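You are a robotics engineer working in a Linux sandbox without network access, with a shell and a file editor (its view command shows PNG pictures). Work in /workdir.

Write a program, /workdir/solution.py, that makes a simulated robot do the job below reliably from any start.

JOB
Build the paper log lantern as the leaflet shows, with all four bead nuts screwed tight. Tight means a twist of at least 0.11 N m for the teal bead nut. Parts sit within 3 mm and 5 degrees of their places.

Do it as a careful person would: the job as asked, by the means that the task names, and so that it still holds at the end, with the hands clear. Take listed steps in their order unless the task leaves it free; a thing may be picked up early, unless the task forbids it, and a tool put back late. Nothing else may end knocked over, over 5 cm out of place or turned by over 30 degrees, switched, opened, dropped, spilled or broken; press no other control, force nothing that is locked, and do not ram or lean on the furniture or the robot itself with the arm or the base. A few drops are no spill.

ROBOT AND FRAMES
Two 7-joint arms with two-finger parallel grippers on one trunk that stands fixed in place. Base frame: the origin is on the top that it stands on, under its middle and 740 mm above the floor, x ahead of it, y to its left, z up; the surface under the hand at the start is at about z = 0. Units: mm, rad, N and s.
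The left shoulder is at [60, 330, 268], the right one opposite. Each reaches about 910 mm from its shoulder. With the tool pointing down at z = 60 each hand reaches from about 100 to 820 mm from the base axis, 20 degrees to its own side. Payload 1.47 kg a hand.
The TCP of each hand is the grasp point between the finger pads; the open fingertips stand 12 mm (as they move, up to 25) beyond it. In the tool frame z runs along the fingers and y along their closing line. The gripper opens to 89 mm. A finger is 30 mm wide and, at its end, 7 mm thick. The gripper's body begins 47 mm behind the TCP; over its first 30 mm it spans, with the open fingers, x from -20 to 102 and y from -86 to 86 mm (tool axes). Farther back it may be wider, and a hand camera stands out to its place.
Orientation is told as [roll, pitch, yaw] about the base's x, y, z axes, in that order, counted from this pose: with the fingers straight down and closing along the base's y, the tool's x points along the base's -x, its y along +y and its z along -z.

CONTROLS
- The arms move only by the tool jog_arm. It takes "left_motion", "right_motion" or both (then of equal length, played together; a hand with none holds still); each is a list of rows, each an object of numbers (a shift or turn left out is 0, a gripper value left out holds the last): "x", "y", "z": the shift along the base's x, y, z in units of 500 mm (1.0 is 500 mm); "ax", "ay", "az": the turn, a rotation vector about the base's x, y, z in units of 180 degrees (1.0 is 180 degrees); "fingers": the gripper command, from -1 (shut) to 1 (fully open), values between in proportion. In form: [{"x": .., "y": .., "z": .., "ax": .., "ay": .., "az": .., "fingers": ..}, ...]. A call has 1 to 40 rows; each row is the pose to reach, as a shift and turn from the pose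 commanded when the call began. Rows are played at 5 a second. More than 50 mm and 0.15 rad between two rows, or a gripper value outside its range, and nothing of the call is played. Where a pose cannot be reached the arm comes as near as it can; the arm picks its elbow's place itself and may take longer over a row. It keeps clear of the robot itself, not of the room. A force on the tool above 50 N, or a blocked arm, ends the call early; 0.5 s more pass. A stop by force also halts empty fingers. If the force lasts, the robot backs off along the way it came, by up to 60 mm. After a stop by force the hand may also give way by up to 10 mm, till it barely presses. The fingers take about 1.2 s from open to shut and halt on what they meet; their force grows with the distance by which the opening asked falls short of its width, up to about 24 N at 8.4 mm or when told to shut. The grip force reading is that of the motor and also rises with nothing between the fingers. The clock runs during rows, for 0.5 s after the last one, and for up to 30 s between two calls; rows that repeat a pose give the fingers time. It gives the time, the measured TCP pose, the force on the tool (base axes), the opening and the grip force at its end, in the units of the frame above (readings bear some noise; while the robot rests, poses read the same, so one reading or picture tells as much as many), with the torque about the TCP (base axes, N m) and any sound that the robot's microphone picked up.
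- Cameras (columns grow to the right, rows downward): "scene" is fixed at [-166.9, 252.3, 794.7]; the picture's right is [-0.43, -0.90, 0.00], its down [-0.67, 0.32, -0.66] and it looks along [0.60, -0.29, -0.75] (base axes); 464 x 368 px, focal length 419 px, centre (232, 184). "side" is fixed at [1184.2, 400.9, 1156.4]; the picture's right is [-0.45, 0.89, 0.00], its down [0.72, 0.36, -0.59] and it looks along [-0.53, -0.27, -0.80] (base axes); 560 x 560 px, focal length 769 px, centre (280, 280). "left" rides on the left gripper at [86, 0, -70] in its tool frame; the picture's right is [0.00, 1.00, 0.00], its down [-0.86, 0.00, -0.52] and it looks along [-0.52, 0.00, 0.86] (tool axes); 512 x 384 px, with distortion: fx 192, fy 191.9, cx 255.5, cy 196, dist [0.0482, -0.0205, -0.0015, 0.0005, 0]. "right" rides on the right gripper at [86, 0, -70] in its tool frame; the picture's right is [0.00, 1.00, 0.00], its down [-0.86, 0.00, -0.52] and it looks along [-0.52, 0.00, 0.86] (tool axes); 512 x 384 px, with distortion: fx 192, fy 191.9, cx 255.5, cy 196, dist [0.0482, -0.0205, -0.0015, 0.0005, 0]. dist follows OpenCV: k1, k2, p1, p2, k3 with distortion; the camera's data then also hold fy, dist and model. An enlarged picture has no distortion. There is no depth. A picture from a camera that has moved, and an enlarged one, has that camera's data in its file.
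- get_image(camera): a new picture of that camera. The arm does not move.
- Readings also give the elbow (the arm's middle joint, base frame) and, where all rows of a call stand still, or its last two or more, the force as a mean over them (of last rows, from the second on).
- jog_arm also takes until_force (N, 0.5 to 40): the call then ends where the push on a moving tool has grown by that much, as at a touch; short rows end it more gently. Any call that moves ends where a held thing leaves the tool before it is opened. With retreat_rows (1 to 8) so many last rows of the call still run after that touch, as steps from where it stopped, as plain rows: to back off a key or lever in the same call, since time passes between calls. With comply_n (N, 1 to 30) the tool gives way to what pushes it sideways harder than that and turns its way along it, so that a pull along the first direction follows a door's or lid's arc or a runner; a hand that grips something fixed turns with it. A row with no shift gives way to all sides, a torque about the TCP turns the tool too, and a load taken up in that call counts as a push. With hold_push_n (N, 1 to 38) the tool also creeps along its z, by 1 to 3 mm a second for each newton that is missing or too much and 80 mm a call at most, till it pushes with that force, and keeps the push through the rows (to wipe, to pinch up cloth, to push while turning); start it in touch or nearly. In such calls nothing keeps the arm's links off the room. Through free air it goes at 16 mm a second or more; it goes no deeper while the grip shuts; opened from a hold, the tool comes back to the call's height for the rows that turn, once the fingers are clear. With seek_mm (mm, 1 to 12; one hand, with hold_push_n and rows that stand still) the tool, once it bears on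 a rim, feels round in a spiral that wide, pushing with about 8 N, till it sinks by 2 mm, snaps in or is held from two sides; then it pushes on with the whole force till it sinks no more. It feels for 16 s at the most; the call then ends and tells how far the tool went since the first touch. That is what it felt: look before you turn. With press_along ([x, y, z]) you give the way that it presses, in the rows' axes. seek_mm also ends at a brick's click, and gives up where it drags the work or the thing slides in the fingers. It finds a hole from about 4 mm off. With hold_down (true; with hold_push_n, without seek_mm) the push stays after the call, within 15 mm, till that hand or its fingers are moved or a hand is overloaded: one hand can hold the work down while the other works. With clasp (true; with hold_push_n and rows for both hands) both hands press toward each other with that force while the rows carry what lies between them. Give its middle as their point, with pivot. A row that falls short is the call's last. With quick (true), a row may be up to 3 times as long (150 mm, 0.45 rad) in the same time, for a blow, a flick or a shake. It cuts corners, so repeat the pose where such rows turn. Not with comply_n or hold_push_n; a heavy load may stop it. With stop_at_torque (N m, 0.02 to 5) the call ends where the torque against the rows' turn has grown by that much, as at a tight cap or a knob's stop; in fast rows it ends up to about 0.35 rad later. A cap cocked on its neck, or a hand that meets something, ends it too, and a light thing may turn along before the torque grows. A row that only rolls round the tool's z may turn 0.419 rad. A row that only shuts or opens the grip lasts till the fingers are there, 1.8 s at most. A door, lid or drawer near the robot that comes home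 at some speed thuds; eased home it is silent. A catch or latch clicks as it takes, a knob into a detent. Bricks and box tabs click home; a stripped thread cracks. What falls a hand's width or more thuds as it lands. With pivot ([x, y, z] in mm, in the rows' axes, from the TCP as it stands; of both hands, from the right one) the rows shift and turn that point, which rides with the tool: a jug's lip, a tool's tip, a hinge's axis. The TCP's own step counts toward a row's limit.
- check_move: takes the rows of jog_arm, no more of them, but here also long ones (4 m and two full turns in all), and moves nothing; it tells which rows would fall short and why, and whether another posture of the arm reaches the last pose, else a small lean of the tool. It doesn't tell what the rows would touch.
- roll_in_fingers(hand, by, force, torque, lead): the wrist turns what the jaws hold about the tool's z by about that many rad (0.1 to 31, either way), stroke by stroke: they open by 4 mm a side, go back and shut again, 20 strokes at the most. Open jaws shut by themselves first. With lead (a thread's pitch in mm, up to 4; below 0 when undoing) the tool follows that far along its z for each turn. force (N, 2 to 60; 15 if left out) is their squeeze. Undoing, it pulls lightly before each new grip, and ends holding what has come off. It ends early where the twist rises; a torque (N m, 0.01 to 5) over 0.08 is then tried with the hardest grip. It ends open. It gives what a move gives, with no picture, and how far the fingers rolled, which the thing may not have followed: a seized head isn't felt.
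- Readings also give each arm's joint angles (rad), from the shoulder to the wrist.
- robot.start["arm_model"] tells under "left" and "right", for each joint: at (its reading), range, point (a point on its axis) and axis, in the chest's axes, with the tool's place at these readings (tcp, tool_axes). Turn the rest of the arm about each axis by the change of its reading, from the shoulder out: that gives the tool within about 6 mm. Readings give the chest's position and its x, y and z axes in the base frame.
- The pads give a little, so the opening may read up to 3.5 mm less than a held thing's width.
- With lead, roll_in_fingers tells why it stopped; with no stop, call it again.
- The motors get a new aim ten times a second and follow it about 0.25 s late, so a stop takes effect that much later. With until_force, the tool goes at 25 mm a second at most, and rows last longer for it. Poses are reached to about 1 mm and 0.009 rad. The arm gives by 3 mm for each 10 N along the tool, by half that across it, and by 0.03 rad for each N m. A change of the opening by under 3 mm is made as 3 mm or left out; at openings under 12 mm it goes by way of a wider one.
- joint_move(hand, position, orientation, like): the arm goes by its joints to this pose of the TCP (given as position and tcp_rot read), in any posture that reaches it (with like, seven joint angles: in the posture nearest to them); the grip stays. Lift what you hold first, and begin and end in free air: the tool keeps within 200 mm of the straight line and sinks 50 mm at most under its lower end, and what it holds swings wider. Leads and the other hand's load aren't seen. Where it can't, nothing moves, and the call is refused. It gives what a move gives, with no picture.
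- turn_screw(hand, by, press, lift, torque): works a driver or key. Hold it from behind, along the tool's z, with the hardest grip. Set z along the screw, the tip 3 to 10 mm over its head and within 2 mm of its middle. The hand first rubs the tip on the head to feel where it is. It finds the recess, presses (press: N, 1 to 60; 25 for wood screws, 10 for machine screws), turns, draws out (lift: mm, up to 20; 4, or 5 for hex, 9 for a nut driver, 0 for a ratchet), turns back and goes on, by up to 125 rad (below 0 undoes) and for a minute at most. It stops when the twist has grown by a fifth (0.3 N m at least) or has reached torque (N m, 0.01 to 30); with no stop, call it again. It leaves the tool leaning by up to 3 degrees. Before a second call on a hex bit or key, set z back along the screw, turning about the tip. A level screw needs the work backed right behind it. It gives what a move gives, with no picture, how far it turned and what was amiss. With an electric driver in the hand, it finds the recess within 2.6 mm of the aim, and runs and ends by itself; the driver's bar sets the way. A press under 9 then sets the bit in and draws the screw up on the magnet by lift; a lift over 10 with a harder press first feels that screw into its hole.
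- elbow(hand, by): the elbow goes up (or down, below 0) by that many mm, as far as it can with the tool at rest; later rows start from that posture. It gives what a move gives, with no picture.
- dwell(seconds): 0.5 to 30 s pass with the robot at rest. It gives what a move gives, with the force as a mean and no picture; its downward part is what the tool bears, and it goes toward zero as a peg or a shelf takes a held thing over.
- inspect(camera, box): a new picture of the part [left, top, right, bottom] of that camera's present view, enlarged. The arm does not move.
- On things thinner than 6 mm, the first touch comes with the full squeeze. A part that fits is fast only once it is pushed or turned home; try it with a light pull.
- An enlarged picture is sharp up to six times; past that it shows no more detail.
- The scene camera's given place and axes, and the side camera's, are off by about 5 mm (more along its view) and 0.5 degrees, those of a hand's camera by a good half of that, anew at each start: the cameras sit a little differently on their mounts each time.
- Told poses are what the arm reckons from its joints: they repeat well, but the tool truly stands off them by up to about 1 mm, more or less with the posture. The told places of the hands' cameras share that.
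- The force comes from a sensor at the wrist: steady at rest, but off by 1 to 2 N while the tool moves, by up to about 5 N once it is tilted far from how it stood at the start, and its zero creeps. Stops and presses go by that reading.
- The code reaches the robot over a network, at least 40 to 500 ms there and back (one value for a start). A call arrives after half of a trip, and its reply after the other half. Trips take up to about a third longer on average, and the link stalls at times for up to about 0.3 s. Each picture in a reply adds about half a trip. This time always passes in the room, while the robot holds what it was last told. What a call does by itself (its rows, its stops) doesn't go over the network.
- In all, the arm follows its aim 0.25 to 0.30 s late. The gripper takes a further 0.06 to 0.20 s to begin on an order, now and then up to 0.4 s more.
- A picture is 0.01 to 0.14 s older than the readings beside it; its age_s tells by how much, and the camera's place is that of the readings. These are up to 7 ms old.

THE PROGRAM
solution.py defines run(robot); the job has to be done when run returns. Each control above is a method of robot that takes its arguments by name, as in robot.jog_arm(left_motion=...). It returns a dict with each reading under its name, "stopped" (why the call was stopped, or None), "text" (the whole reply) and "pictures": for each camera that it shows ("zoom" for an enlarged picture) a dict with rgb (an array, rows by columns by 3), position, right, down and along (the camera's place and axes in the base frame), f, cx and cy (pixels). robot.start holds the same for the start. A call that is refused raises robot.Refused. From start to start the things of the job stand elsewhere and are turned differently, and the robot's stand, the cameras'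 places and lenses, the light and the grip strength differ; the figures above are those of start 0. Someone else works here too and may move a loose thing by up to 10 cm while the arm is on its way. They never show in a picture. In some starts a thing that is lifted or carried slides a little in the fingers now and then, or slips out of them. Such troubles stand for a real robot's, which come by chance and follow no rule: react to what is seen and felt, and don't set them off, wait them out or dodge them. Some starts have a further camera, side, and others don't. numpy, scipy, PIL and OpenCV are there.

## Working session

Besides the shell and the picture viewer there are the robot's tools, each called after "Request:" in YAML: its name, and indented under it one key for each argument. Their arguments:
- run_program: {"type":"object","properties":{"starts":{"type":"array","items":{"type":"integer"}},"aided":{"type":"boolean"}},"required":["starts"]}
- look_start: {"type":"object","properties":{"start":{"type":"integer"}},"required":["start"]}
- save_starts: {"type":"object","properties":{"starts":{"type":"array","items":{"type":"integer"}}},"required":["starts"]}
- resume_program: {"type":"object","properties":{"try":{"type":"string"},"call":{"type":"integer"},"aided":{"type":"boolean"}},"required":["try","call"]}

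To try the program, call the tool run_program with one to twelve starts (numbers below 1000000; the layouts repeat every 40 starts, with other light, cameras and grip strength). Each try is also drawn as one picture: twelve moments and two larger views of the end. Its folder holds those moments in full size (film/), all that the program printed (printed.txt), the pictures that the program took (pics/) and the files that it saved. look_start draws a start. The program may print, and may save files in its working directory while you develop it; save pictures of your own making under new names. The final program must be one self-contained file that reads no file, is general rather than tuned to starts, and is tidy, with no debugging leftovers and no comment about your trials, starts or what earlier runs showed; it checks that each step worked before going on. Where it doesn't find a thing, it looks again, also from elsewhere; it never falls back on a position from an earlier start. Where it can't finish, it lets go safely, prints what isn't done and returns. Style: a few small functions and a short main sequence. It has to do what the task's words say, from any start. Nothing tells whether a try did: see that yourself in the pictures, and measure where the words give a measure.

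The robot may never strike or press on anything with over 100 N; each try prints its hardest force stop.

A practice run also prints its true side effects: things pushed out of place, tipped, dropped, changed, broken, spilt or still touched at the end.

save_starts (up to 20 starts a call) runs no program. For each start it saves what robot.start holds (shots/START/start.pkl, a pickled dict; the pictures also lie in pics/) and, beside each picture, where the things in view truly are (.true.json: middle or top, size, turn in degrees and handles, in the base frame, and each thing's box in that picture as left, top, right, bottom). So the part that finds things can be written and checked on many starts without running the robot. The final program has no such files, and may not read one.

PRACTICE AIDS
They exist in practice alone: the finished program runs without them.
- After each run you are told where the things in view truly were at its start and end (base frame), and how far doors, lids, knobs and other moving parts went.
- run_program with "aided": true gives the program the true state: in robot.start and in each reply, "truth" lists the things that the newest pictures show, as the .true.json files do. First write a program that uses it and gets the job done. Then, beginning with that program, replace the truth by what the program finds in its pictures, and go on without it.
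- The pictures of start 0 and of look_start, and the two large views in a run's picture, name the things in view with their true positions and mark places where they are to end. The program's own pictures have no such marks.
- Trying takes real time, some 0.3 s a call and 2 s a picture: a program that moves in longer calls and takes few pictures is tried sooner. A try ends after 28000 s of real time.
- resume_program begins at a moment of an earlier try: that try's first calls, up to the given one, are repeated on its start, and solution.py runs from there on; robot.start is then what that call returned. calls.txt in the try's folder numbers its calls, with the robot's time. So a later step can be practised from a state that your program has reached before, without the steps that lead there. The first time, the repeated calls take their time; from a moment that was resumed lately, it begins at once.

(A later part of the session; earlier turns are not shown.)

```bash
cd /workdir && cat src/85_build.py
```

```text
# ---------------------------------------------------------------- building

def hover(bench, arm, step):
    """Bring a hand over the place of a step. Gives the turn that the part is to have on the base."""
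    plan = plan_place(bench, arm, step)
    if not plan:
        raise Trouble("the base is out of reach")
    bench.rest(bench.other(arm))
    bench.travel(arm, plan[2])
    return yaw_of(plan[1])


def overlook(bench, arm, step):
    """Measure the base from where the hand's camera sees the rods past the fingers and their load."""
    if step.kind != "nut":
        over = bench.base.T[:3, 3] - 45 * (step.kind == "frame" and bool(arm.held)) * arm.aim[:3, 0]
        arm.jog(shifted(arm.aim, *(over - arm.aim[:3, 3])[:2]))
    if not measure_base(bench, arm):
        raise Trouble("the base is not where it was seen")


def height_of_load(arm):
    check_grip(arm)
    return (arm.tool @ arm.held.T)[2, 3]


def insert(bench, arm, step):
    """Bring the held part down into its seat or onto its rods, feeling for the way in if it bears on a rim."""
    yaw, (entry, release) = hover(bench, arm, step), heights(step)

    def goal(z):
        return bench.base.T @ flat(*step.T[:2, 3], z, yaw) @ inv(arm.held.T)

    for _ in range(4):
        check_grip(arm)
        overlook(bench, arm, step)
        measure_held(arm)
        arm.move(goal(height_of_load(arm)))
        arm.move(goal(ROD_TOP + 8), 12.0)
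        if arm.jog(goal(entry + 4), 4.0, until_force=6):
            arm.jog(goal(release - 0.5), 1.2, until_force=4)
        LOG_("   seat", step.kind, round(height_of_load(arm) - release, 2))
        if abs(height_of_load(arm) - entry - 1) < 2.8:
            arm.jog(arm.aim, hold_push_n=4, seek_mm=3)
            LOG_("   seek", round(height_of_load(arm) - release, 2), [v for k, v in arm.readings.items() if arm.name + " tool went" in k])
        if release + 1.8 < height_of_load(arm) < entry - 1.8:
            arm.jog(shifted(arm.aim, z=release - height_of_load(arm)), 1.2, until_force=10)
            LOG_("   push", round(height_of_load(arm) - release, 2))
        if height_of_load(arm) < release + 1.8:
            return
        arm.move(shifted(arm.aim, z=HOVER - arm.aim[2, 3]), 8.0)
    bench.base.trust = 0.0
    raise Trouble(f"the {NAMES[step.kind]} does not go in")


def tighten(arm, idle):
    """Turn a seated nut on in short steps till it has twice borne a twist well over the one asked for.
    The hand bears down more and more, so that the lantern does not turn along."""
    twists = [0.0, 0.0]
    while len(twists) < 10 and np.mean(sorted(twists)[-2:]) < 0.175:
        arm.play(np.array([0, 0, -0.5]), arm.aim[:3, 2] * 0.12, 2)
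        twists.append(arm.reading("moment")[2] - idle)
    LOG_("   twists", round(idle, 2), arm.reading("contact_force")[2], np.round(twists[2:], 2).tolist())
    return np.mean(sorted(twists)[-2:]) > 0.14


def screw(bench, arm, step, nut):
    """Run a nut down its rod, stroke by stroke, and tighten it. The fingertips stay well over the frame."""
    first, last = plan_stroke(bench, arm, step)[[0, -1], 6] * arm.chain.signs[6]
    axis = np.r_[nut[:2, 3], step.T[2, 3] + 5 + tip_depth(GRIPS["nut"][0])]
    arm.roll(1.0)
    seated = False
    for _ in range(int(60 / (last - first)) + 3):
        arm.fingers(GRIPS["nut"][0] + 8)
        arm.held = None
        arm.move(flat(*axis, yaw_of(arm.aim @ DOWN)) @ DOWN, 10.0)
        arm.roll(first - arm.spin)
        idle = arm.reading("moment")[2]
        arm.fingers(0)
        if not grips(arm, "nut"):
            break
        arm.jog(shifted(arm.aim, z=-2.5 if seated else -1))
        if seated and tighten(arm, idle):
            return
        if not seated:
            arm.roll(last - arm.spin, stop_at_torque=0.08)
        seated = not seated and bool(arm.readings["stopped"])
        LOG_("   turned", arm.spin - first, seated)
    raise Trouble("the bead nut does not come tight")


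def let_go(arm, kind):
    arm.fingers(GRIPS[kind][0] + 8)
    arm.held = None
    arm.jog(shifted(arm.aim, z=HOVER - arm.aim[2, 3]), 10.0)


def sighting(bench, arm, step, rises=(0,)):
    """Where the hand's camera shows the part of a step in its place, or so much higher; None if it does not."""
    overlook(bench, arm, step)
    fits = []
    for rise in rises:
        part = Part(step.kind, shifted(bench.base.T @ step.T, z=rise))
        T, share = locate(close_view(arm, part, bench.parts()), part, 2.5)
        LOG_("   CONFIRM", step.kind, rise, round(share, 2), round(apart(T, part.T), 1))
        fits += [(share, T)] * int(share > 0.45 and apart(T, part.T) < 3.5)
    return max(fits, key=lambda fit: fit[0])[1] if fits else None


def press_home(bench, arm, step):
    """Feel for a log's top with shut fingers, which frees one that hangs on the rods. Tells whether it is down."""
    top = bench.base.T @ flat(*step.T[:2, 3] * 1.05, step.T[2, 3] + LOG + tip_depth(0))
    goal = flat(*top[:3, 3], yaw_of(arm.aim @ DOWN)) @ DOWN
    arm.fingers(0)
    arm.move(shifted(goal, z=arm.aim[2, 3] - goal[2, 3]))
    arm.jog(shifted(goal, z=-6), 4.0, until_force=10)
    high = arm.tool[2, 3] - goal[2, 3]
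    LOG_("   pressed", high)
    arm.move(shifted(arm.aim, z=HOVER - arm.aim[2, 3]), 10.0)
    return abs(high) < 3.5


def record(bench, arm, step):
    """Count a step as done. From then on its part belongs to the base."""
    bench.built.append(step)
    if step.kind == "light":
        bench.base.T = along_grain(close_view(arm, bench.base, bench.parts()), bench.base.T)


def add_part(bench, step):
    """Do one step of the leaflet. A part that is missed on the table may be in its place already."""
    place = None
    if step.kind in missing(bench):
        arm = able_arms(bench, step)[0]
        arm.fingers(open_width(step.kind))
        hover(bench, arm, step)
        place = sighting(bench, arm, step, (0, 3, 6) if step.kind == "nut" else (0,))
    if place is None:
        if step.kind in missing(bench):
            survey(bench)
        arm = fetch(bench, step)
        insert(bench, arm, step)
        place = arm.tool @ arm.held.T
    if step.kind == "nut":
        screw(bench, arm, step, place)
    let_go(arm, step.kind)
    if sighting(bench, arm, step) is None and not (step.kind in LOGS and press_home(bench, arm, step)):
        raise Trouble(f"the {NAMES[step.kind]} does not sit in its place")
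    record(bench, arm, step)


# ---------------------------------------------------------------- getting ready, and going on after a trouble

def find_room(bench):
    """Find the leaflet, which tells how the table and the walls stand, and from that where the arms can wait."""
    views = [wide_view(bench, camera) for camera in bench.cameras]
    bench.leaflet, score = spot_leaflet(views, Chart((350, 0), 700, 8))
    LOG_("leaflet", score)
    if score < 2.5:
        for arm in bench.arms:
            arm.roll(1.5 if arm.spin < 1.2 else -3.9)
        raise Trouble("the leaflet is not in view")
    for view in views:
        note(bench, view, whole_table(bench), 0.5)
    furnish(bench)


def furnish(bench):
    balls = carried(inv(bench.leaflet), np.vstack([arm.balls(arm.q) for arm in bench.arms]))
    bench.room = MAST + room_bulk(bench.leaflet, wall=max(190, (balls[:, 1] + balls[:, 3]).max() + 18))
    for arm in bench.arms:
        arm.resting = bench.rest_posture(arm)


def loose_base(bench):
    if missing(bench):
        survey(bench)
    bases = [part for part in bench.trusted() if part.kind == "base"]
    if not bases:
        raise Trouble("the base is nowhere to be seen")
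    return max(bases, key=lambda part: part.trust)


def prepare(bench):
    """Find the parts, calibrate the hands' cameras and, if the base has no room round it, carry it off by a rod."""
    base = loose_base(bench)
    for arm in bench.arms:
        if arm.mount is UNKNOWN:
            calibrate(bench, arm, base)
    arms = sorted(bench.arms, key=lambda arm: distances(base.T[:3, 3], arm))
    carriers = [arm for arm in arms if bench.plan_grip(arm, base, TILTS)]
    if distances(base.T[:3, 3], arms[0]) < CRAMPED and carriers:
        pick(bench, carriers[0], base, TILTS)
        set_down(bench, carriers[0], arms)
    bench.base = loose_base(bench)
    bench.loose = [part for part in bench.loose if part.kind != "base"]


def recover(bench):
    """Lift the hands, find the base again if it has moved, and put down what the hands still hold."""
    for arm in bench.arms:
        if arm.held and not grips(arm, arm.held.kind):
            arm.held = None
        if not arm.held and arm.reading("finger_force") > 4:
            arm.fingers(arm.opening + 8)
        if arm.aim[2, 3] < 170:
            arm.jog(backed(arm.aim, HOVER - arm.aim[2, 3]), 10.0)
    if bench.base and not bench.base.trust:
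        find_base(bench)
    for arm in bench.arms:
        if arm.held:
            set_down(bench, arm, [arm, bench.other(arm)])


def withdraw(bench):
    for arm in bench.arms:
        bench.rest(arm)


def attempt(bench, task, *arguments, after_trouble=False):
    """Try a task till it works, a few times at most. Tells whether it did."""
    for count in range(10):
        for arm in bench.arms if count % 5 == 0 else ():
            arm.shunned.clear()
        try:
            if after_trouble:
                recover(bench)
            task(bench, *arguments)
            return True
        except Trouble as trouble:
            print("trouble:", trouble)
            LOG_("TROUBLE", trouble)
            after_trouble = True
    return False


def run(robot):
    bench = Bench(robot)
    done = attempt(bench, find_room) and attempt(bench, prepare) and all(attempt(bench, add_part, step) for step in STEPS)
    attempt(bench, withdraw, after_trouble=not done)
    print("the lantern is built" if done else "not done: " + ", ".join(NAMES[s.kind] for s in STEPS[len(bench.built):]))
```

```bash
cd /workdir && cat src/80_work.py src/50_arm.py
```

```text
# ---------------------------------------------------------------- handling parts

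STEPS = [Part("light", flat(0, 0, PLATE)), Part("shade", flat(0, 0, PLATE))] + \
        [Part(("gold", "brown")[layer % 2], flat(0, 0, PLATE + layer * LOG, layer % 2 * np.pi / 2) @ flat(0, side))
         for layer in range(4) for side in (PITCH, -PITCH)] + \
        [Part("frame", flat(0, 0, PLATE + 4 * LOG))] + \
        [Part("nut", flat(x, y, PLATE + 4 * LOG + FRAME)) for x, y in CORNERS]
SHADE_TOP = PLATE + 60
THREAD = 90.0   # the height of a nut's foot as its thread begins
HOVER = 190.0       # the tool's height while it waits over the base
CRAMPED = 260.0     # nearer to a shoulder than this, neither arm can work on the base
UPRIGHT = (0.0,)


def grips(arm, kind):
    return -3 < arm.opening - GRIPS[kind][0] < 4 and arm.reading("finger_force") > 4


def check_grip(arm):
    if not grips(arm, arm.held.kind):
        raise Trouble(f"the {NAMES[arm.held.kind]} is not in the fingers")


def pick(bench, arm, part, tilts):
    """Take a part from the table."""
    bench.rest(bench.other(arm))
    arm.fingers(open_width(part.kind))
    for looks in range(4):
        plan = bench.plan_grip(arm, part, tilts)
        if not plan:
            raise Trouble(f"the {NAMES[part.kind]} is out of this hand's reach")
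        if looks and np.abs(plan[2] - arm.q).max() < 0.15:
            break
        bench.travel(arm, plan[2])
        part = glance(bench, arm, part)
    G = plan[1]
    arm.move(backed(part.T @ G, 70))
    measure(bench, arm, part)
    arm.move(backed(part.T @ G, 40))
    arm.move(part.T @ G, 4.0, until_force=5)
    arm.fingers(GRIPS[part.kind][0] - (4 if part.kind == "shade" else 10))
    if not grips(arm, part.kind):
        arm.fingers(open_width(part.kind))
        raise Trouble(f"the fingers did not shut on the {NAMES[part.kind]}")
    bench.loose.remove(part)
    G = shifted(G, z=arm.tool[2, 3] - (part.T @ G)[2, 3])
    arm.held = Part(part.kind, righted(part, G) if part.roll else inv(G) @ flat(0, 0, 0, yaw_of(G) * (part.kind not in OBLONG)))
    arm.move(backed(arm.aim, HIGH), 15.0)
    check_grip(arm)


def distances(places, arm):
    return np.linalg.norm(places[..., :2] - arm.chain.shoulder[:2], axis=-1)


def free_places(bench, arm, taker):
    """Clear places for a held part, ahead of the mast and in easy reach of both arms; the best first."""
    kind = arm.held.kind
    places = apply(bench.leaflet, block(np.arange(-450, 451, 25), np.arange(-530, -70, 25), [0]))
    others = MAST + [obstacle for part in bench.parts() for obstacle in part.bulk]
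    balls = np.c_[places + (0, 0, 8), np.full(len(places), np.hypot(*FOOTPRINTS[kind][1:3]))]
    room = clearance(balls[:, None], others)
    usable = (room > (-25 if kind in OBLONG else 10)) & (places[:, 0] > (220 if kind == "base" else 130))
    for each in bench.arms:
        usable &= distances(places, each) > (CRAMPED + 20 if kind == "base" else 180)
    strain = sum(np.maximum(0, np.abs(distances(places, each) - 450) - 110) for each in {arm, taker})
    scores = np.minimum(room, 45) - 0.2 * strain - 0.02 * np.linalg.norm(places - arm.tool[:3, 3], axis=1)
    return places[usable][np.argsort(-scores[usable])[:60]]


def plan_rest_place(bench, arm, takers):
    """A place for the held part, from which one of the takers can lift it with an upright hand; and a posture over it."""
    kind = arm.held.kind
    load = np.vstack([hand_balls(open_width(kind)), carried(arm.held.T, part_balls(kind) + (0, 0, 12, 10))])
    for taker in takers:
        for x, y, _ in free_places(bench, arm, taker):
            places = np.array([flat(x, y, 0, yaw) for yaw in np.arange(12) * np.pi / 6])
            plan = bench.choose(arm, places @ inv(arm.held.T), load, bench.obstacles())
            if plan and (kind == "base" or bench.plan_grip(taker, Part(kind, places[plan[1]]), UPRIGHT)):
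                return Part(kind, places[plan[1]]), plan[2]
    raise Trouble(f"there is no place to put the {NAMES[kind]} down")


def set_down(bench, arm, takers):
    part, q = plan_rest_place(bench, arm, takers)
    bench.travel(arm, q)
    check_grip(arm)
    goal = part.T @ inv(arm.held.T)
    arm.move(backed(goal, 40), 10.0, until_force=6)
    arm.jog(goal, 2.5, until_force=4)
    arm.fingers(open_width(part.kind))
    arm.held, part.trust = None, 1.0
    bench.loose.append(part)
    arm.move(backed(arm.aim, HIGH), 15.0)


def heights(step):
    """How high a part's foot is where it can first touch the lantern, and where it is let go.
    Logs slide the last of the way, since the fingers don't fit between them and the shade."""
    seat = step.T[2, 3]
    return {"light": (PLATE + 4, seat), "shade": (PLATE + 4, seat), "frame": (ROD_TOP, seat),
            "nut": (ROD_TOP, THREAD)}.get(step.kind, (ROD_TOP, SHADE_TOP + 1))


def plan_stroke(bench, arm, step):
    """The postures, in the order of tightening, of the widest clear turn of the hand round a nut."""
    q, found = arm.chain.postures(np.array([bench.base.T @ step.T @ flat(0, 0, 30, yaw) @ DOWN for yaw in (0, 3)]), 0.0)
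    q = np.c_[np.tile(q[found.argmax(), :6], (25, 1)), np.linspace(-2.4, 2.4, 25) * arm.chain.signs[6]]
    clear = found.any() & (bench.gaps(arm, q, HAND_BALLS, bench.obstacles()) > 2)
    runs = [np.append(clear[k:], False).argmin() for k in range(len(q))]
    return q[np.argmax(runs):][:max(runs)]


def plan_place(bench, arm, step):
    """The best way to bring a part to its place: score, the part's pose on the base, the posture to start from."""
    held = arm.held.T if arm.held else inv(grasps(step.kind, UPRIGHT)[0])
    yaws = np.arange(0, 6.2, np.pi if step.kind in OBLONG else np.pi / 12)
    if step.kind == "nut":
        stroke = plan_stroke(bench, arm, step)
        if len(stroke) < 9:
            return None
        yaws = [yaw_of(inv(bench.base.T) @ tool @ held) for tool in arm.chain.tool(stroke[:-5][:8])]
    places = np.array([shifted(step.T, z=heights(step)[1] - step.T[2, 3]) @ flat(0, 0, 0, yaw) for yaw in yaws])
    goals = bench.base.T @ places @ inv(held)
    found = bench.choose(arm, goals, hand_balls(GRIPS[step.kind][0] + 8), bench.obstacles(), rise=HOVER - goals[0, 2, 3])
    return found and (found[0], places[found[1]], found[2])


def able_arms(bench, step):
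    arms = [arm for arm in bench.arms if plan_place(bench, arm, step)]
    if not arms:
        raise Trouble("no hand reaches the base")
    return arms


def take(bench, parts, arms, tilts):
    """Pick up whichever of the parts one of the arms can grip best. Gives that arm; None if there is no grip."""
    plans = [(plan[0] + 2 * (not arm.rests), arm, part)
             for part in parts for arm in arms for plan in [bench.plan_grip(arm, part, tilts)] if plan]
    if not plans:
        return None
    _, arm, part = max(plans, key=lambda plan: plan[0])
    LOG_("FETCH", part.kind, arm.name, part.T[:2, 3], part.roll, len(tilts))
    pick(bench, arm, part, tilts)
    return arm


def neighbours(bench, parts):
    """The loose parts that lie close enough to these to be in the fingers' way."""
    bulks = [obstacle for part in parts for obstacle in part.bulk]
    return [other for other in bench.trusted() if other not in parts and
            clearance(carried(other.T @ other.lie, part_balls(other.kind)), bulks) < 25]


def fetch(bench, step):
    """Get a part for a step into a hand that can fit it.
    One that lies awkwardly, or else a neighbour that is in the way, is first put down elsewhere."""
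    builders = able_arms(bench, step)
    for _ in range(4):
        parts = [part for part in bench.trusted() if part.kind == step.kind]
        arm = take(bench, [part for part in parts if not part.roll], builders, UPRIGHT)
        if arm:
            return arm
        arm = take(bench, parts, bench.arms, TILTS) or take(bench, neighbours(bench, parts), bench.arms, TILTS)
        if not arm:
            break
        set_down(bench, arm, sorted(builders, key=lambda builder: builder is not arm))
    raise Trouble(f"no hand reaches a {NAMES[step.kind]}")


# ---------------------------------------------------------------- driving an arm

UNKNOWN = np.eye(4)


class Trouble(Exception):
    """A step went otherwise than planned."""


class NoWay(Trouble):
    """A move was not begun."""


class Arm:
    def __init__(self, robot, name, readings):
        self.robot, self.name, self.readings = robot, name, readings
        self.chain = Chain(readings["arm_model"][name], np.array(readings["chest position"]))
        self.column = post(self.chain.shoulder * (1, 1, 0) + (0, 0, 15), self.chain.shoulder, 58)
        self.lens = View(readings["pictures"][name])
        self.camera_in_tool = inv(self.tool) @ self.lens.told
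        self.mount = UNKNOWN        # correction to the told place of the camera
        self.aim = self.tool        # the pose last commanded
        self.held = None            # the part in the fingers, in the tool's frame
        self.resting = self.q       # the posture in which the arm waits
        self.shunned = []           # postures to which there was no way

    def reading(self, key):
        return np.array(self.readings[self.name + "_" + key])

    @property
    def tool(self):
        turn = Rotation.from_euler("xyz", self.reading("tcp_rot")).as_rotvec()
        return pose(self.reading("position"), turn) @ DOWN

    @property
    def q(self):
        return self.reading("joint angles")

    @property
    def spin(self):
        """The last joint's angle, counted about the tool's z."""
        return self.q[6] * self.chain.signs[6]

    @property
    def opening(self):
        return float(self.reading("grip_width"))

    @property
    def rests(self):
        return np.abs(self.resting - self.q)[:6].max() < 0.1

    def balls(self, q):
        return np.vstack([self.column, arm_balls(self.chain, q[None])[0],
                          carried(self.chain.tool(q[None])[0], hand_balls(self.opening))])

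    def is_at(self, goal, distance, angle):
        shift, turn = difference(self.tool, goal)
        return np.linalg.norm(shift) < distance and np.linalg.norm(turn) < angle

    def call(self, control, goal, **arguments):
        """Run a control that is to end at the goal. Tells whether it did."""
        try:
            reply = getattr(self.robot, control)(**arguments)
        except self.robot.Refused as refusal:
            raise NoWay(f"{control} was refused: {refusal}")
        self.readings.update(reply)
        TRACE(self, control, arguments, reply)
        give = np.linalg.norm(self.reading("contact_force")) / 2
        there = not reply["stopped"] and self.is_at(goal, 4 + give, 0.04)
        self.aim = goal if there else self.tool
        return there

    def play(self, shift, turn, count, rest=0, fingers=None, **options):
        """Make a shift and a turn in so many rows, and stay for some more."""
        whole, count = np.r_[shift / 500, turn / np.pi], min(int(count) + 1, 40 - rest)
        rows = [dict(zip(("x", "y", "z", "ax", "ay", "az"), (whole * min(k / count, 1)).tolist()))
                for k in range(1, count + rest + 1)]
        if fingers is not None:
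            rows[0]["fingers"] = float(np.clip(fingers / 44.35 - 1, -1, 1))
        goal = pose(self.aim[:3, 3] + shift, turn)
        goal[:3, :3] = goal[:3, :3] @ self.aim[:3, :3]
        return self.call("jog_arm", goal, **{self.name + "_motion": rows}, **options)

    def jog(self, goal, step=25.0, **options):
        """Go straight to a pose, step mm a row."""
        shift, turn = difference(self.aim, goal)
        return self.play(shift, turn, max(np.linalg.norm(shift) / step, np.linalg.norm(turn) / 0.13), **options)

    def roll(self, angle, step=0.4, **options):
        """Turn about the tool's z, step rad a row."""
        return self.play(np.zeros(3), self.aim[:3, 2] * angle, abs(angle) / step, **options)

    def move(self, goal, step=25.0, **options):
        if not self.jog(goal, step, **options):
            raise Trouble(f"the hand did not get to its place ({self.readings['stopped']})")

    def fingers(self, opening):
        self.jog(self.aim, rest=1, fingers=opening)

    def swing_to(self, q):
        """Go by the joints to a posture."""
        goal = self.chain.tool(q[None])[0]
        angles = Rotation.from_matrix((goal @ DOWN)[:3, :3]).as_euler("xyz")
        if not self.call("joint_move", goal, hand=self.name, position=goal[:3, 3].tolist(),
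                         orientation=angles.tolist(), like=q.tolist()):
            raise Trouble(f"the arm did not get to its place ({self.readings['stopped']})")

    def in_own_view(self):
        """The parts of the hand that its camera sees."""
        return [apply(self.tool, block(*spans)) for spans in finger_boxes(self.opening) + [PALM]]

    def look(self, points):
        """A picture from the hand's camera, enlarged round the points."""
        uv = self.lens.project(points, self.tool @ self.camera_in_tool)
        low, high = np.clip(uv.min(0) - 14, 0, (420, 310)), np.minimum(uv.max(0) + 14, (511, 383))
        box = np.r_[low, np.maximum(high, low + 30)].round().tolist()
        self.readings.update(self.robot.inspect(camera=self.name, box=box))
        view = View(self.readings["pictures"]["zoom"], self.mount)
        view.hiding = self.in_own_view()
        return view
```

```bash
cd /workdir && cat src/60_plan.py src/70_look.py
```

```text
# ---------------------------------------------------------------- what is known, and planning

GRIPS = {       # width, height of the fingertips and of the touch over the part's foot, room on each side when open
    "light": (38, 6.5, 11, 6), "shade": (54, 28, 45, 7), "gold": (18, 1.5, 8, 5), "brown": (18, 1.5, 8, 5),
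    "frame": (11, 40, 52, 8), "nut": (25, 3, 8, 5), "base": (5, 48, 68, 8)}
LOGS = ("gold", "brown")
OBLONG = LOGS + ("frame", "base")
HIGH = 150.0    # how far the hand backs off from a grip before it travels
STRIDE = 120.0  # a load is carried in stages of this length, which keeps it slow
TILTS = (0.0, 0.15, 0.3, 0.45, 0.6, 0.75, 0.9, 1.05)


class Part:
    def __init__(self, kind, T, roll=0.0):
        self.kind, self.T, self.roll = kind, T, roll
        self.trust, self.sharpness = 0.0, 0.0       # how sure it is that the part is there, and just where

    @property
    def lie(self):
        return lying(self.kind, self.roll)

    @property
    def clouds(self):
        return [apply(self.T @ self.lie, piece) for piece in SOLIDS[self.kind]]

    @property
    def bulk(self):
        return bulk(self.kind, self.T @ self.lie)

    @property
    def pieces(self):
        """What gives the part's edges in a picture."""
        return [apply(self.lie, piece) for piece in SOLIDS[self.kind] + MARKS[self.kind] * (not self.roll)]


def open_width(kind):
    return GRIPS[kind][0] + 2 * GRIPS[kind][3]


def part_balls(kind):
    clouds = [np.stack([piece.min(0), piece.max(0)], 1) for piece in SOLIDS[kind]]
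    return np.vstack([fill(spans, np.clip(np.ptp(spans, axis=1).min() / 2, 6, 13)) for spans in clouds])


def grasps(kind, tilts):
    """Poses of the tool, in the part's frame, that grip a part."""
    width, floor, touch, _ = GRIPS[kind]
    half, poses = open_width(kind) / 2 + 7, []
    for tilt in tilts:
        for heading in np.arange(24 if tilt else 1 if kind in OBLONG else 12) * np.pi / 12:
            lean = np.array([np.cos(heading), np.sin(heading), 0])
            z = lean * np.sin(tilt) - (0, 0, np.cos(tilt))
            y = np.cross(z, (1, 0, 0) if kind in OBLONG else lean)
            if abs(y[2]) > {"frame": 1, "base": 0.01}.get(kind, 0.22):
                continue
            for y in (y / np.linalg.norm(y), -y / np.linalg.norm(y)):
                G = np.eye(4)
                G[:3, :3] = np.c_[np.cross(y, z), y, z]
                height = floor - apply(G, block((-16, 16), (-half, half), [tip_depth(width)]))[:, 2].min()
                pad = G[:3, 0] * np.clip(-25 * G[2, 0], -8, 8)
                pad += z * (touch - height - pad[2]) / z[2]
                poses.append(shifted(G, -pad[0], -pad[1], height))
    return np.array(poses)


def righting_grasps(part):
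    """Poses of the tool that grip a round part on its side, leaning over its top."""
    middle, poses = (part.lie @ flat(0, 0, min(middle_of(part.kind)[2], GRIPS[part.kind][2])))[:3, 3], []
    for tilt in TILTS[:5]:
        G = pose(middle, (tilt, 0, 0)) @ flat(0, 0, 0, np.pi / 2) @ DOWN
        beyond = min(13, (middle[2] - 1.5 - 16 * np.sin(tilt)) / np.cos(tilt))
        poses += [backed(G, tip_depth(GRIPS[part.kind][0]) - beyond)] * int(beyond > 3)
    return np.array(poses)


def righted(part, G):
    """The pose in the tool that, set level on the table, turns a toppled part back as far as the hand can lean."""
    lean = np.arctan2(G[1, 2], -G[2, 2])
    back = pose(turn=(-np.clip(part.roll, lean - 1, lean + 1), 0, 0))
    fingers = [apply(G, block(*spans)) for spans in finger_boxes(open_width(part.kind))]
    low = apply(back, np.vstack(part.pieces + fingers))[:, 2].min()
    return inv(shifted(back @ G, 0, -apply(back @ part.lie, middle_of(part.kind)[None])[0, 1], 1 - low))


def backed(T, distance):
    return T @ pose((0, 0, -distance))


class Bench:
    """The two arms and what is known of the things round them."""

    def __init__(self, robot):
        self.robot, self.readings = robot, dict(robot.start)
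        self.arms = [Arm(robot, name, self.readings) for name in ("left", "right")]
        self.cameras = list(robot.start["pictures"])
        self.leaflet, self.base = None, None
        self.room = []      # obstacles that stay
        self.loose = []     # parts on the table
        self.built = []     # parts on the base, in its frame

    def other(self, arm):
        return self.arms[arm is self.arms[0]]

    def trusted(self):
        return [part for part in self.loose if part.trust > 0.6]

    def placed(self, step):
        return Part(step.kind, self.base.T @ step.T)

    def lantern(self):
        return [self.base] + [self.placed(step) for step in self.built] if self.base else []

    def parts(self, but=None):
        return [part for part in self.loose + self.lantern() if part is not but]

    def obstacles(self, but=None):
        return self.room + [obstacle for part in self.parts(but) for obstacle in part.bulk]

    def gaps(self, arm, q, hand, obstacles, other=None):
        """For each posture, the gap from the hand to the obstacles; the arm and the robot itself count as nearer."""
        hands, arms = carried(arm.chain.tool(q), hand), arm_balls(arm.chain, q)
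        other = self.other(arm).balls(self.other(arm).resting if other is None else other)
        coarse = hands[:, hand[:, 3] > 6]
        return np.min([clearance(hands, obstacles), clearance(arms[:, 3:], obstacles) - 10,
                       ball_clearance(coarse, np.vstack([other, arm.column])) - 20, ball_clearance(arms, other) - 28], 0)

    def choose(self, arm, goals, hand, obstacles, bonus=0.0, rise=HIGH):
        """Of the goals for the tool, the one that is best reached along the tool's z.
        Gives its score, its index and the posture at the start of that way; None if there is none."""
        backs = np.array([0, 0.07, 0.16, 0.3, 0.5, 0.75, 1]) * rise
        ways = np.stack([backed(goals, back) for back in backs], 1)
        low, found = arm.chain.postures(goals, 0.0)
        index = np.flatnonzero(found & (np.abs(low[:, 6]) < 2.85))
        if not len(index):
            return None
        q, found = arm.chain.postures(ways[index].reshape(-1, 4, 4), 0.0)
        gaps = np.where(found, self.gaps(arm, q, hand, obstacles), -99).reshape(len(index), -1).min(1)
        q = q.reshape(len(index), -1, 7)
        gaps[np.abs(np.diff(q, axis=1)).max((1, 2)) > 0.8] = -99
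        for shunned in arm.shunned:
            gaps[np.abs(q[:, -1] - shunned).max(1) < 0.3] = -99
        room = arm.chain.room(low[index])
        scores = np.minimum(gaps, 6) + 0.1 * np.minimum(gaps, 20) + 8 * np.minimum(room, 0.5) - \
            0.2 * np.abs(q[:, -1, 6] - arm.q[6]) + np.broadcast_to(bonus, len(goals))[index]
        best = np.where(gaps > 1, scores, -np.inf).argmax()
        return (scores[best], index[best], q[best, -1]) if gaps[best] > 1 else None

    def plan_grip(self, arm, part, tilts):
        """The best grasp of a part: its score, the tool's pose in the part's frame and the posture to start from."""
        toppled = part.roll and part.kind not in LOGS
        candidates = righting_grasps(part) if toppled else grasps(part.kind, tilts)
        if len(tilts) > 1 and part.kind in LOGS:
            candidates = np.vstack([flat(x, 0, 0, skew) @ candidates for x in (0, -50, 50) for skew in (0, -0.3, 0.3)])
        obstacles = self.obstacles(part)
        if part.kind == "base":
            candidates = np.vstack([flat(x, y, 0, np.arctan2(x, -y)) @ candidates for x, y in CORNERS])
            obstacles += part.bulk
        leans = np.arccos(-candidates[:, 2, 2].clip(-1, 1)) + 10 * candidates[:, 2, 1] ** 2
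        if part.kind in LOGS:
            leans += np.abs(candidates[:, 0, 3]) / 200 + 2 * np.abs(candidates[:, 0, 1])
        found = self.choose(arm, part.T @ candidates, hand_balls(open_width(part.kind)), obstacles,
                            leans * (10 if toppled else -10))
        return found and (found[0], candidates[found[1]], found[2])

    def rest_posture(self, arm):
        """A posture far from the work, to which the arm can swing clear of the room."""
        headings, work = np.arange(-2.0, 0.7, 0.1), (self.leaflet @ flat(0, -250))[:3, 3]
        q = np.array([arm.chain.raised(heading, 0.0, reach) for heading in headings for reach in (260, 320, 380)])
        balls = np.concatenate([arm_balls(arm.chain, q)[:, 3:], carried(arm.chain.tool(q), HAND_BALLS)], 1)
        room, now = clearance(balls, self.room), np.abs(headings - arm.q[0]).argmin()
        way = [room.reshape(-1, 3).max(1)[min(k, now):max(k, now) + 1].min() for k in range(len(headings))]
        busy = post(self.other(arm).chain.shoulder + (0, 0, 150), work + (0, 0, 400), 100)
        away = np.linalg.norm(arm.chain.tool(q)[:, :2, 3] - work[:2], axis=1)
        room = 3 * room + 12 * np.minimum(room, 15) + 5 * np.repeat(way, 3)
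        return q[(room + ball_clearance(balls, busy) + 0.5 * away).argmax()]

    def rest(self, arm):
        if not arm.rests:
            self.travel(arm, arm.resting)

    def route(self, arm, q):
        """A clear way to a posture, over higher postures if need be. After a failure other ways come first."""
        hand, obstacles, chain = hand_balls(arm.opening), self.obstacles(), arm.chain
        if arm.held:
            hand = np.vstack([hand, carried(arm.held.T, part_balls(arm.held.kind))])

        def gap(*route):
            way = np.vstack([np.linspace(a, b, 16) for a, b in zip(route, route[1:])])
            return self.gaps(arm, way, hand, obstacles, self.other(arm).q).min()

        routes = [[q]]
        for first, last in zip(*[[chain.lifted(end)] + [chain.raised(end[0], end[6], reach) for reach in (380, 260)]
                                 for end in (arm.q, q)]):
            routes += [[first, q], [last, q], [first, last, q], [first, np.r_[last[:6], first[6]], last, q]]
        enough, skipped = min(12, gap(arm.q, arm.q) - 2, gap(q, q) - 2), 3 * len(arm.shunned) % len(routes)
        route = max(routes[skipped:] + routes[:skipped], key=lambda route: min(enough, gap(arm.q, *route)))
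        if gap(arm.q, *route) < min(-4, gap(arm.q, arm.q) - 2):
            raise NoWay("there is no clear way for the arm")
        return route

    def travel(self, arm, q):
        try:
            for goal in self.route(arm, q):
                length = np.linalg.norm(difference(arm.tool, arm.chain.tool(goal[None])[0])[0])
                stages = max(abs(goal[0] - arm.q[0]) / 1.1, length / STRIDE if arm.held else 0)
                for between in np.linspace(arm.q, goal, int(stages) + 2)[1:]:
                    arm.swing_to(between)
        except NoWay:
            arm.shunned.append(q)
            raise


# ---------------------------------------------------------------- looking

COUNTS = {"base": 1, "frame": 1, "shade": 1, "gold": 4, "brown": 4, "light": 1, "nut": 4}
NAMES = {"base": "base", "frame": "top frame", "shade": "shade", "gold": "gold log", "brown": "brown log",
         "light": "tea light", "nut": "bead nut"}
OUTLOOKS = (((-150, -280, 2.4), (150, -280, 0)),     # in the leaflet's frame, each with a turn of the wrist
            ((350, -150, -2.4), (300, -450, 1.2), (-300, -450, -1.2), (-350, -150, 0)))
BALL = 1.1 * lathe([(0, -1), (0.7, -0.7), (1, 0), (0.7, 0.7), (0, 1)], n=8)


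def wide_view(bench, camera):
    """A whole picture, with what the robot and the leaflet hide in it marked."""
    view = View(bench.robot.get_image(camera=camera)["pictures"][camera])
    balls = [MAST_BALLS]
    for arm in bench.arms:
        if arm.name == camera:
            view.mount, view.hiding = arm.mount, arm.in_own_view()
        balls.append(arm.balls(arm.q)[:len(arm.column) + 14 if arm.name == camera else None])
    view.hiding += [ball[:3] + BALL * ball[3] for ball in np.vstack(balls)
                    if (ball[:3] - view.camera[:3, 3]) @ view.camera[:3, 2] > 1.3 * ball[3]]
    return view


def covers(part, T, margin):
    """Whether a place lies on a part's footprint."""
    return (np.abs((inv(part.T) @ T)[:2, 3]) < np.array(FOOTPRINTS[part.kind][1:3]) + margin).all()


def note(bench, view, chart, weight):
    """Bring the loose parts up to date with a view. Sightings raise the trust in a part, misses lower it."""
    view.hiding.append(apply(bench.leaflet, np.vstack([block((-228, 228), (-14, 200), [0]),
                                                       block((-228, 228), (125, 160), [285])])))
    if bench.base:
        view.hiding.append(np.vstack([cloud for part in bench.lantern() for cloud in part.clouds]))
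    for kind in COUNTS:
        unseen = [part for part in bench.loose if part.kind == kind]
        for T, score in spot(view, kind, chart):
            x, y = (inv(bench.leaflet) @ T)[:2, 3]
            plates = [part for part in bench.loose if part.kind in ("base", "frame") and part.kind != kind]
            if T[0, 3] < -50 or abs(x) > 600 or not -640 < y < 120 or \
                    any(covers(part, T, 8) for part in plates if part.trust > 0.2):
                continue
            part = min(unseen, key=lambda part: apart(part.T, T), default=None)
            if part and apart(part.T, T) < 26:
                unseen.remove(part)
            else:
                part = Part(kind, T)
                bench.loose.append(part)
            if weight * score > part.sharpness or apart(part.T, T) > 8 / weight ** 2 and not part.roll:
                part.T, part.sharpness = T, weight * score
            part.trust = min(1.0, part.trust + weight * (score - 0.45) * 2)
        for part in unseen:
            cloud = part.clouds[0][::3]
            uv = view.project(cloud)
            others = [cloud for other in bench.loose if other is not part and other.trust > 0.2 for cloud in other.clouds]
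            if chart.holds(cloud) and view.contains(uv, 6).all() and \
                    view.sample(view.cover(view.hiding + others), uv[None]).max() < cloud[:, 2].max() + 5:
                part.trust -= weight * 1.2
    bench.loose = [part for part in bench.loose if part.trust > 0]


def missing(bench):
    """The kinds of which fewer parts are known than there must be."""
    return [kind for kind, count in COUNTS.items()
            if sum(part.kind == kind for part in bench.lantern() + bench.trusted()) < count]


def whole_table(bench):
    return Chart(apply(bench.leaflet, np.array([[0, -260, 0]]))[0], 600, 4)


def look_out(bench, arm, place, spin):
    """Hold a hand high over a place, or towards it. Tells whether there was a way."""
    x, y = place[:2] - arm.chain.shoulder[:2]
    try:
        bench.rest(bench.other(arm))
        bench.travel(arm, arm.chain.raised(np.arctan2(y, x) * arm.chain.signs[0], spin, np.clip(np.hypot(x, y), 280, 520)))
    except Trouble:
        return False
    return True


def survey(bench):
    """Look over the table, from more and more places, till every part is known."""
    for arm in bench.arms:
        bench.rest(arm)
    for camera in bench.cameras:
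        note(bench, wide_view(bench, camera), whole_table(bench), 0.5)
    for outlooks in OUTLOOKS:
        for arm in bench.arms:
            for x, y, spin in outlooks:
                if missing(bench) and look_out(bench, arm, (bench.leaflet @ flat(x, y))[:3, 3], spin):
                    note(bench, wide_view(bench, arm.name), whole_table(bench), 0.7)


def glance(bench, arm, part):
    """Look at the table round a part. Gives the part as it lies now, even if it was moved."""
    old = part.T
    note(bench, wide_view(bench, arm.name), Chart(old[:2, 3], 210, 3), 1.0)
    near = [other for other in bench.trusted() if other.kind == part.kind and apart(other.T, old) < 150]
    if not near:
        raise Trouble(f"the {NAMES[part.kind]} is gone from its place")
    return min(near, key=lambda other: apart(other.T, old))


def close_view(arm, part, others):
    """An enlarged picture of a part, with what the hand's load and the other parts hide in it marked."""
    view = arm.look(np.vstack(part.clouds))
    view.hiding += Part(arm.held.kind, arm.tool @ arm.held.T).clouds if arm.held else []
    view.others = [cloud for other in others if other is not part and apart(other.T, part.T) < 250
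                   for cloud in other.clouds]
    return view


def locate(view, part, reach=7.0, pieces=None):
    """Where a view shows a part that lies flat, and the share of its outline that fits."""
    pieces, turn = pieces or part.pieces, reach / 70 if part.kind in OBLONG else 0.27 * bool(part.roll)
    T, share = fit([view], pieces, [search_edges(view, pieces, part.T, reach, turn)], LYING if turn else ROUND)
    SHOW("locate", view, part, T, share)
    return flat(T[0, 3], T[1, 3], part.T[2, 3], yaw_of(T)), share


def locate_log(view, part):
    """A log's place, the share that fits, and its roll, told by where its holes show dark; on its side they don't."""
    T, share = locate(view, part)
    if share < 0.7:
        T, share = max((locate(view, Part(part.kind, part.T, roll), 12.0) for roll in (0.01, 1.57)), key=lambda found: found[1])
    spots = np.array([ring(1.0, LOG, x + off, n=6) for off in (0, -9, 9) for x in (-PITCH, PITCH)])
    for roll in (0.0, 0.79, -0.79):
        uv = view.project(apply(T @ lying(part.kind, roll), spots))
        holes, *beside = view.sample(view.rgb, uv).mean((1, 2)).reshape(3, 2)
        if (holes < 0.75 * np.min(beside, 0)).any():
            return T, share, roll
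    return T, share - 0.25, 1.57


def locate_any_way(view, part):
    """A part's place, the share that fits and its roll. If it fits badly as it was, other ways of lying are tried."""
    fits = [(*locate(view, part), part.roll)]
    if fits[0][1] < (0.7 if part.roll else 0.8):
        guesses = [(0.0, 0.0)] + [(roll, k * np.pi / 6) for roll in ROLLS.get(part.kind, ()) for k in range(12)]
        fits += [(*locate(view, Part(part.kind, part.T @ flat(0, 0, 0, yaw), roll), 10.0), roll) for roll, yaw in guesses]
    T, share, roll = max(fits, key=lambda found: found[1] - 0.15 * (found is not fits[0] and bool(found[2] or part.roll)))
    if part.kind == "nut" and roll in (0, np.pi):       # upside down, it shows its hole
        top = view.sample(view.rgb, view.project(apply(T, np.array([ring(radius, 21) for radius in range(7)])))).mean(2)
        LOG_("   hole", np.percentile(top, 5) / np.percentile(top, 80))
        roll = np.pi * (np.percentile(top, 5) < 0.5 * np.percentile(top, 80))
    return flat(*T[:3, 3], -np.pi / 2) if roll == np.pi else T, share, roll


def measure(bench, arm, part):
    """Fit the place of a part on the table in an enlarged picture."""
    T, share, roll = (locate_log if part.kind in LOGS else locate_any_way)(close_view(arm, part, bench.parts()), part)
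    if share < 0.5:
        part.roll, part.sharpness = 0.0, 0.0
        raise Trouble(f"the {NAMES[part.kind]} is not where it was seen")
    surprise = roll != part.roll or roll and abs(yaw_of(inv(part.T) @ T)) > 0.5
    part.T, part.roll, part.sharpness = T, roll, 2.0
    if surprise:
        raise Trouble(f"the {NAMES[part.kind]} lies otherwise than it seemed")


def lantern_edges(stack, shown):
    """The pieces, in the base's frame, of the base under a stack and of the parts shown on it."""
    low = max([PLATE] + [part.T[2, 3] for part in stack if part.kind in OBLONG])
    return SOLIDS["base"][:1] + MARKS["base"] + [np.maximum(rod, (-99, -99, low)) for rod in RODS] + \
        [apply(part.T, piece) for part in shown for piece in SOLIDS[part.kind] + MARKS[part.kind][4:]]


def measure_base(bench, arm):
    """Fit the place of the base in an enlarged picture, first with all that is on it, then by what has no play.
    Unless the next part is in the hand, it may be on it too. Tells whether the base was there."""
    base, stack = Part("base", bench.base.T), STEPS[:len(bench.built) + (not arm.held)]
    view = close_view(arm, base, bench.loose + [bench.placed(part) for part in stack[:1] + stack[len(bench.built):]])
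    pieces, fits = lantern_edges(stack, bench.built[1:]), []
    for reach, yaw in ((4.0, 0.0), (12.0, 0.0), (12.0, -0.2), (12.0, 0.2), (20.0, 0.0)):
        base.T = bench.base.T @ flat(0, 0, 0, yaw)
        fits.append(locate(view, base, reach, pieces))
        if fits[0][1] > 0.55 and apart(fits[0][0], bench.base.T) < 2:
            break
    T, share = max(fits, key=lambda found: found[1])
    bench.base.trust = float(share > (0.4 if apart(T, bench.base.T) < 2.5 else 0.48))
    if bench.base.trust:
        view.others += [cloud for part in bench.built[:10] for cloud in Part(part.kind, T @ part.T).clouds]
        T = fit([view], lantern_edges(stack, bench.built[10:]), [T], LYING, windows=(1.5, 1.2))[0]
        bench.base.T = flat(T[0, 3], T[1, 3], 0, yaw_of(T))
    return bench.base.trust


def find_base(bench):
    """Look from above for the base, with what is built on it, round its last place."""
    old, chart = bench.base.T, Chart(bench.base.T[:2, 3], 240, 3)
    top = max([PLATE] + [part.T[2, 3] + 8 for part in bench.built if part.kind in OBLONG])
    for arm in sorted(bench.arms, key=lambda arm: apart(arm.tool, old)):
        for spin in (0.0, 2.4, -2.4):
            if look_out(bench, arm, old[:3, 3], spin):
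                for T, score in spot(wide_view(bench, arm.name), "lantern", chart, 0.5, (5, top)):
                    LOG_("   lantern", T[:2, 3].round(), round(np.degrees(yaw_of(T))), score)
                    bench.base.T = T @ flat(0, 0, 0, np.round(yaw_of(inv(T) @ old) / (np.pi / 2)) * np.pi / 2)
                    if measure_base(bench, arm):
                        return
                bench.base.T = old
    raise Trouble("the base is nowhere to be seen")


def along_grain(view, T):
    """The base's pose, turned so that its x runs along the grain of its wood."""
    xy = Chart((0, 0), 58, 1).xy
    uv = view.project(apply(T, np.dstack([xy, np.full(xy.shape[:2], PLATE)])))
    grey = cv2.GaussianBlur(np.log(view.sample(view.rgb, uv).sum(2) + 20.0), (0, 0), 1.5)
    wood = view.contains(uv) & (view.sample(view.cover(view.hiding + view.others), uv) <= -99)
    across, along = (np.median(np.abs(slope[wood])) for slope in np.gradient(grey))
    LOG_("   grain", across / along)
    return T if across > along else T @ flat(0, 0, 0, np.pi / 2)


def measure_held(arm):
    """Fit the place of a held part in the tool's frame. Its height and tilt there change only on clear evidence."""
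    held = arm.held
    view = arm.look(np.vstack(Part(held.kind, arm.tool @ held.T).clouds))
    part, spin = Part(held.kind, arm.tool @ held.T), 0.03 if held.kind in OBLONG else 1e-4
    firm, *slid = (fit([view], part.pieces, [search_edges(view, part.pieces, shifted(part.T, z=-sink), 4.0, 0)],
                       (5, 2, 3 * give, 0.03 * give, 0.06 * give, spin))
                   for sink, give in ((0, 0.08), (0, 1), (3, 1), (6, 1), (9, 1), (12, 1)))
    slid = max(slid, key=lambda found: found[1])
    T, share = slid if slid[1] > firm[1] + 0.15 else firm
    SHOW("held", view, part, T, share)
    LOG_("   slid", round(firm[1], 2), round(slid[1], 2), (inv(part.T) @ slid[0])[:3, 3].round(1))
    if share < 0.55 or tilt_of(T) > 0.06:
        raise Trouble(f"the {NAMES[held.kind]} has shifted in the fingers")
    held.T = inv(arm.tool) @ (T if held.kind in OBLONG else flat(*T[:3, 3], yaw_of(T)))


def calibrate(bench, arm, base):
    """Find how the hand's camera sits, from pictures of a large part taken at several turns of the wrist."""
    bench.rest(bench.other(arm))
    for part in [base] + [part for part in bench.trusted() if part.kind == "frame"]:
        goals = np.array([part.T @ flat(0, 0, 165, yaw) @ DOWN for yaw in np.arange(24) * np.pi / 12])
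        q, found = arm.chain.postures(goals, 0.0)
        q = q[found & (bench.gaps(arm, q, hand_balls(88), bench.obstacles()) > 12) & (np.abs(q[:, 6]) < 2.7)]
        if len(q) > 8 and np.ptp(q[:, 6]) > 2.8:
            break
    else:
        return
    views, starts = [], []
    for posture in q[q[:, 6].argsort()][np.linspace(0, len(q) - 1, 3).astype(int)]:
        bench.travel(arm, posture)
        views.append(close_view(arm, part, bench.parts()))
        part.T = locate(views[-1], part, 12.0)[0]
        starts.append(part.T)
    T, share = fit(views, part.pieces, starts, LYING, MOUNT, (4, 4, 3, 2, 1.5, 1.2))
    LOG_("calibration", arm.name, part.kind, share, views[0].mount[:3, 3].round(2), np.degrees(Rotation.from_matrix(views[0].mount[:3, :3]).as_rotvec()).round(2))
    if share > 0.5:
        arm.mount, part.T = views[0].mount, flat(T[0, 3], T[1, 3], 0, yaw_of(T))
```

```bash
cd /workdir && cat tr.sh trace.py; grep -n "" runs/027_start73/printed.txt | sed -n '/NUT\|nut/,$p' | head -0; awk '{ if ($0 ~ /^\[9[0-9][0-9]|^\[10[0-4][0-9]/) print }' runs/027_start73/printed.txt | cut -c1-220 | head -60
```

```text
#!/bin/bash
# compact view of a trace without the motion lines
grep -v "^  \[" runs/$1/trace.txt | sed 's/ moved \[/ d[/; s/share=//; s/ locate / L /; s/ held / H /' | cut -c1-150


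import os
def LOG_(*a):
    with open("trace.txt", "a") as f:
        print(*a, file=f)


def TRACE(arm, control, arguments, reply):
    n = arm.name
    rows = arguments.get(n + "_motion")
    what = f"{len(rows)} rows to {np.round([rows[-1].get(k, 0) * 500 for k in 'xyz'], 1)} f={rows[-1].get('fingers')}" if rows else ""
    opts = {k: v for k, v in arguments.items() if not k.endswith("_motion") and k not in ("hand", "like", "position", "orientation")}
    extra = {k: v for k, v in reply.items() if not k.startswith(("left_", "right_", "chest", "time_s", "stopped", "text", "pict", "truth", "left joints", "right joints"))}
    LOG_(f"  [{reply.get('time_s')}] {n[0]} {control} {what} {opts or ''} -> {reply.get('stopped') or ''} p={reply.get(n + '_position')} r={reply.get(n + '_tcp_rot')} F={reply.get(n + '_contact_force')} M={reply.get(n + '_moment')} w={reply.get(n + '_grip_width')}/{reply.get(n + '_finger_force')} {extra or ''}")


SHOWN = [0]
def SHOW(tag, view, part, T, share):
    if part.roll and share < 0.6:
        return
    SHOWN[0] += 1
    d = inv(part.T) @ T
    LOG_(f"  #{SHOWN[0]} {tag} {part.kind}{part.roll or ''} share={share:.2f} at {T[:3, 3].round(1)} yaw={np.degrees(yaw_of(T)):.1f} moved {d[:3, 3].round(2)} {np.degrees(Rotation.from_matrix(d[:3, :3]).as_rotvec()).round(1)}")
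    im = view.rgb.copy()
    for u in edge_profiles(view, part.pieces, T, 1.)[2]:
        cv2.circle(im, tuple(int(v) for v in u.round()), 1, (255, 0, 255), -1)
    os.makedirs("fits", exist_ok=True)
    import pickle
    pickle.dump(dict(tag=tag, kind=part.kind, T0=part.T, T=T, share=share, pieces=part.pieces, view={**view.__dict__, "rgb": cv2.imencode(".jpg", view.rgb[..., ::-1], [1, 97])[1]}), open(f"fits/{SHOWN[0]:03d}.pkl", "wb"))
    cv2.imwrite(f"fits/{SHOWN[0]:03d}_{tag}_{part.kind}.jpg", im[..., ::-1])


_recover = recover
def recover(bench):
    for arm in bench.arms:
        if arm.aim[2, 3] < 400:
            truth = bench.robot.get_image(camera=arm.name).get("truth")
            if truth:
                LOG_("   TRUTH", [(t["name"][-9:], t.get("centre"), t.get("yaw"), t.get("tilt")) for t in truth if t.get("tilt") or np.hypot(*(t.get("centre", [0, 0])[:2] - arm.aim[:2, 3])) < 200])
    _recover(bench)
```

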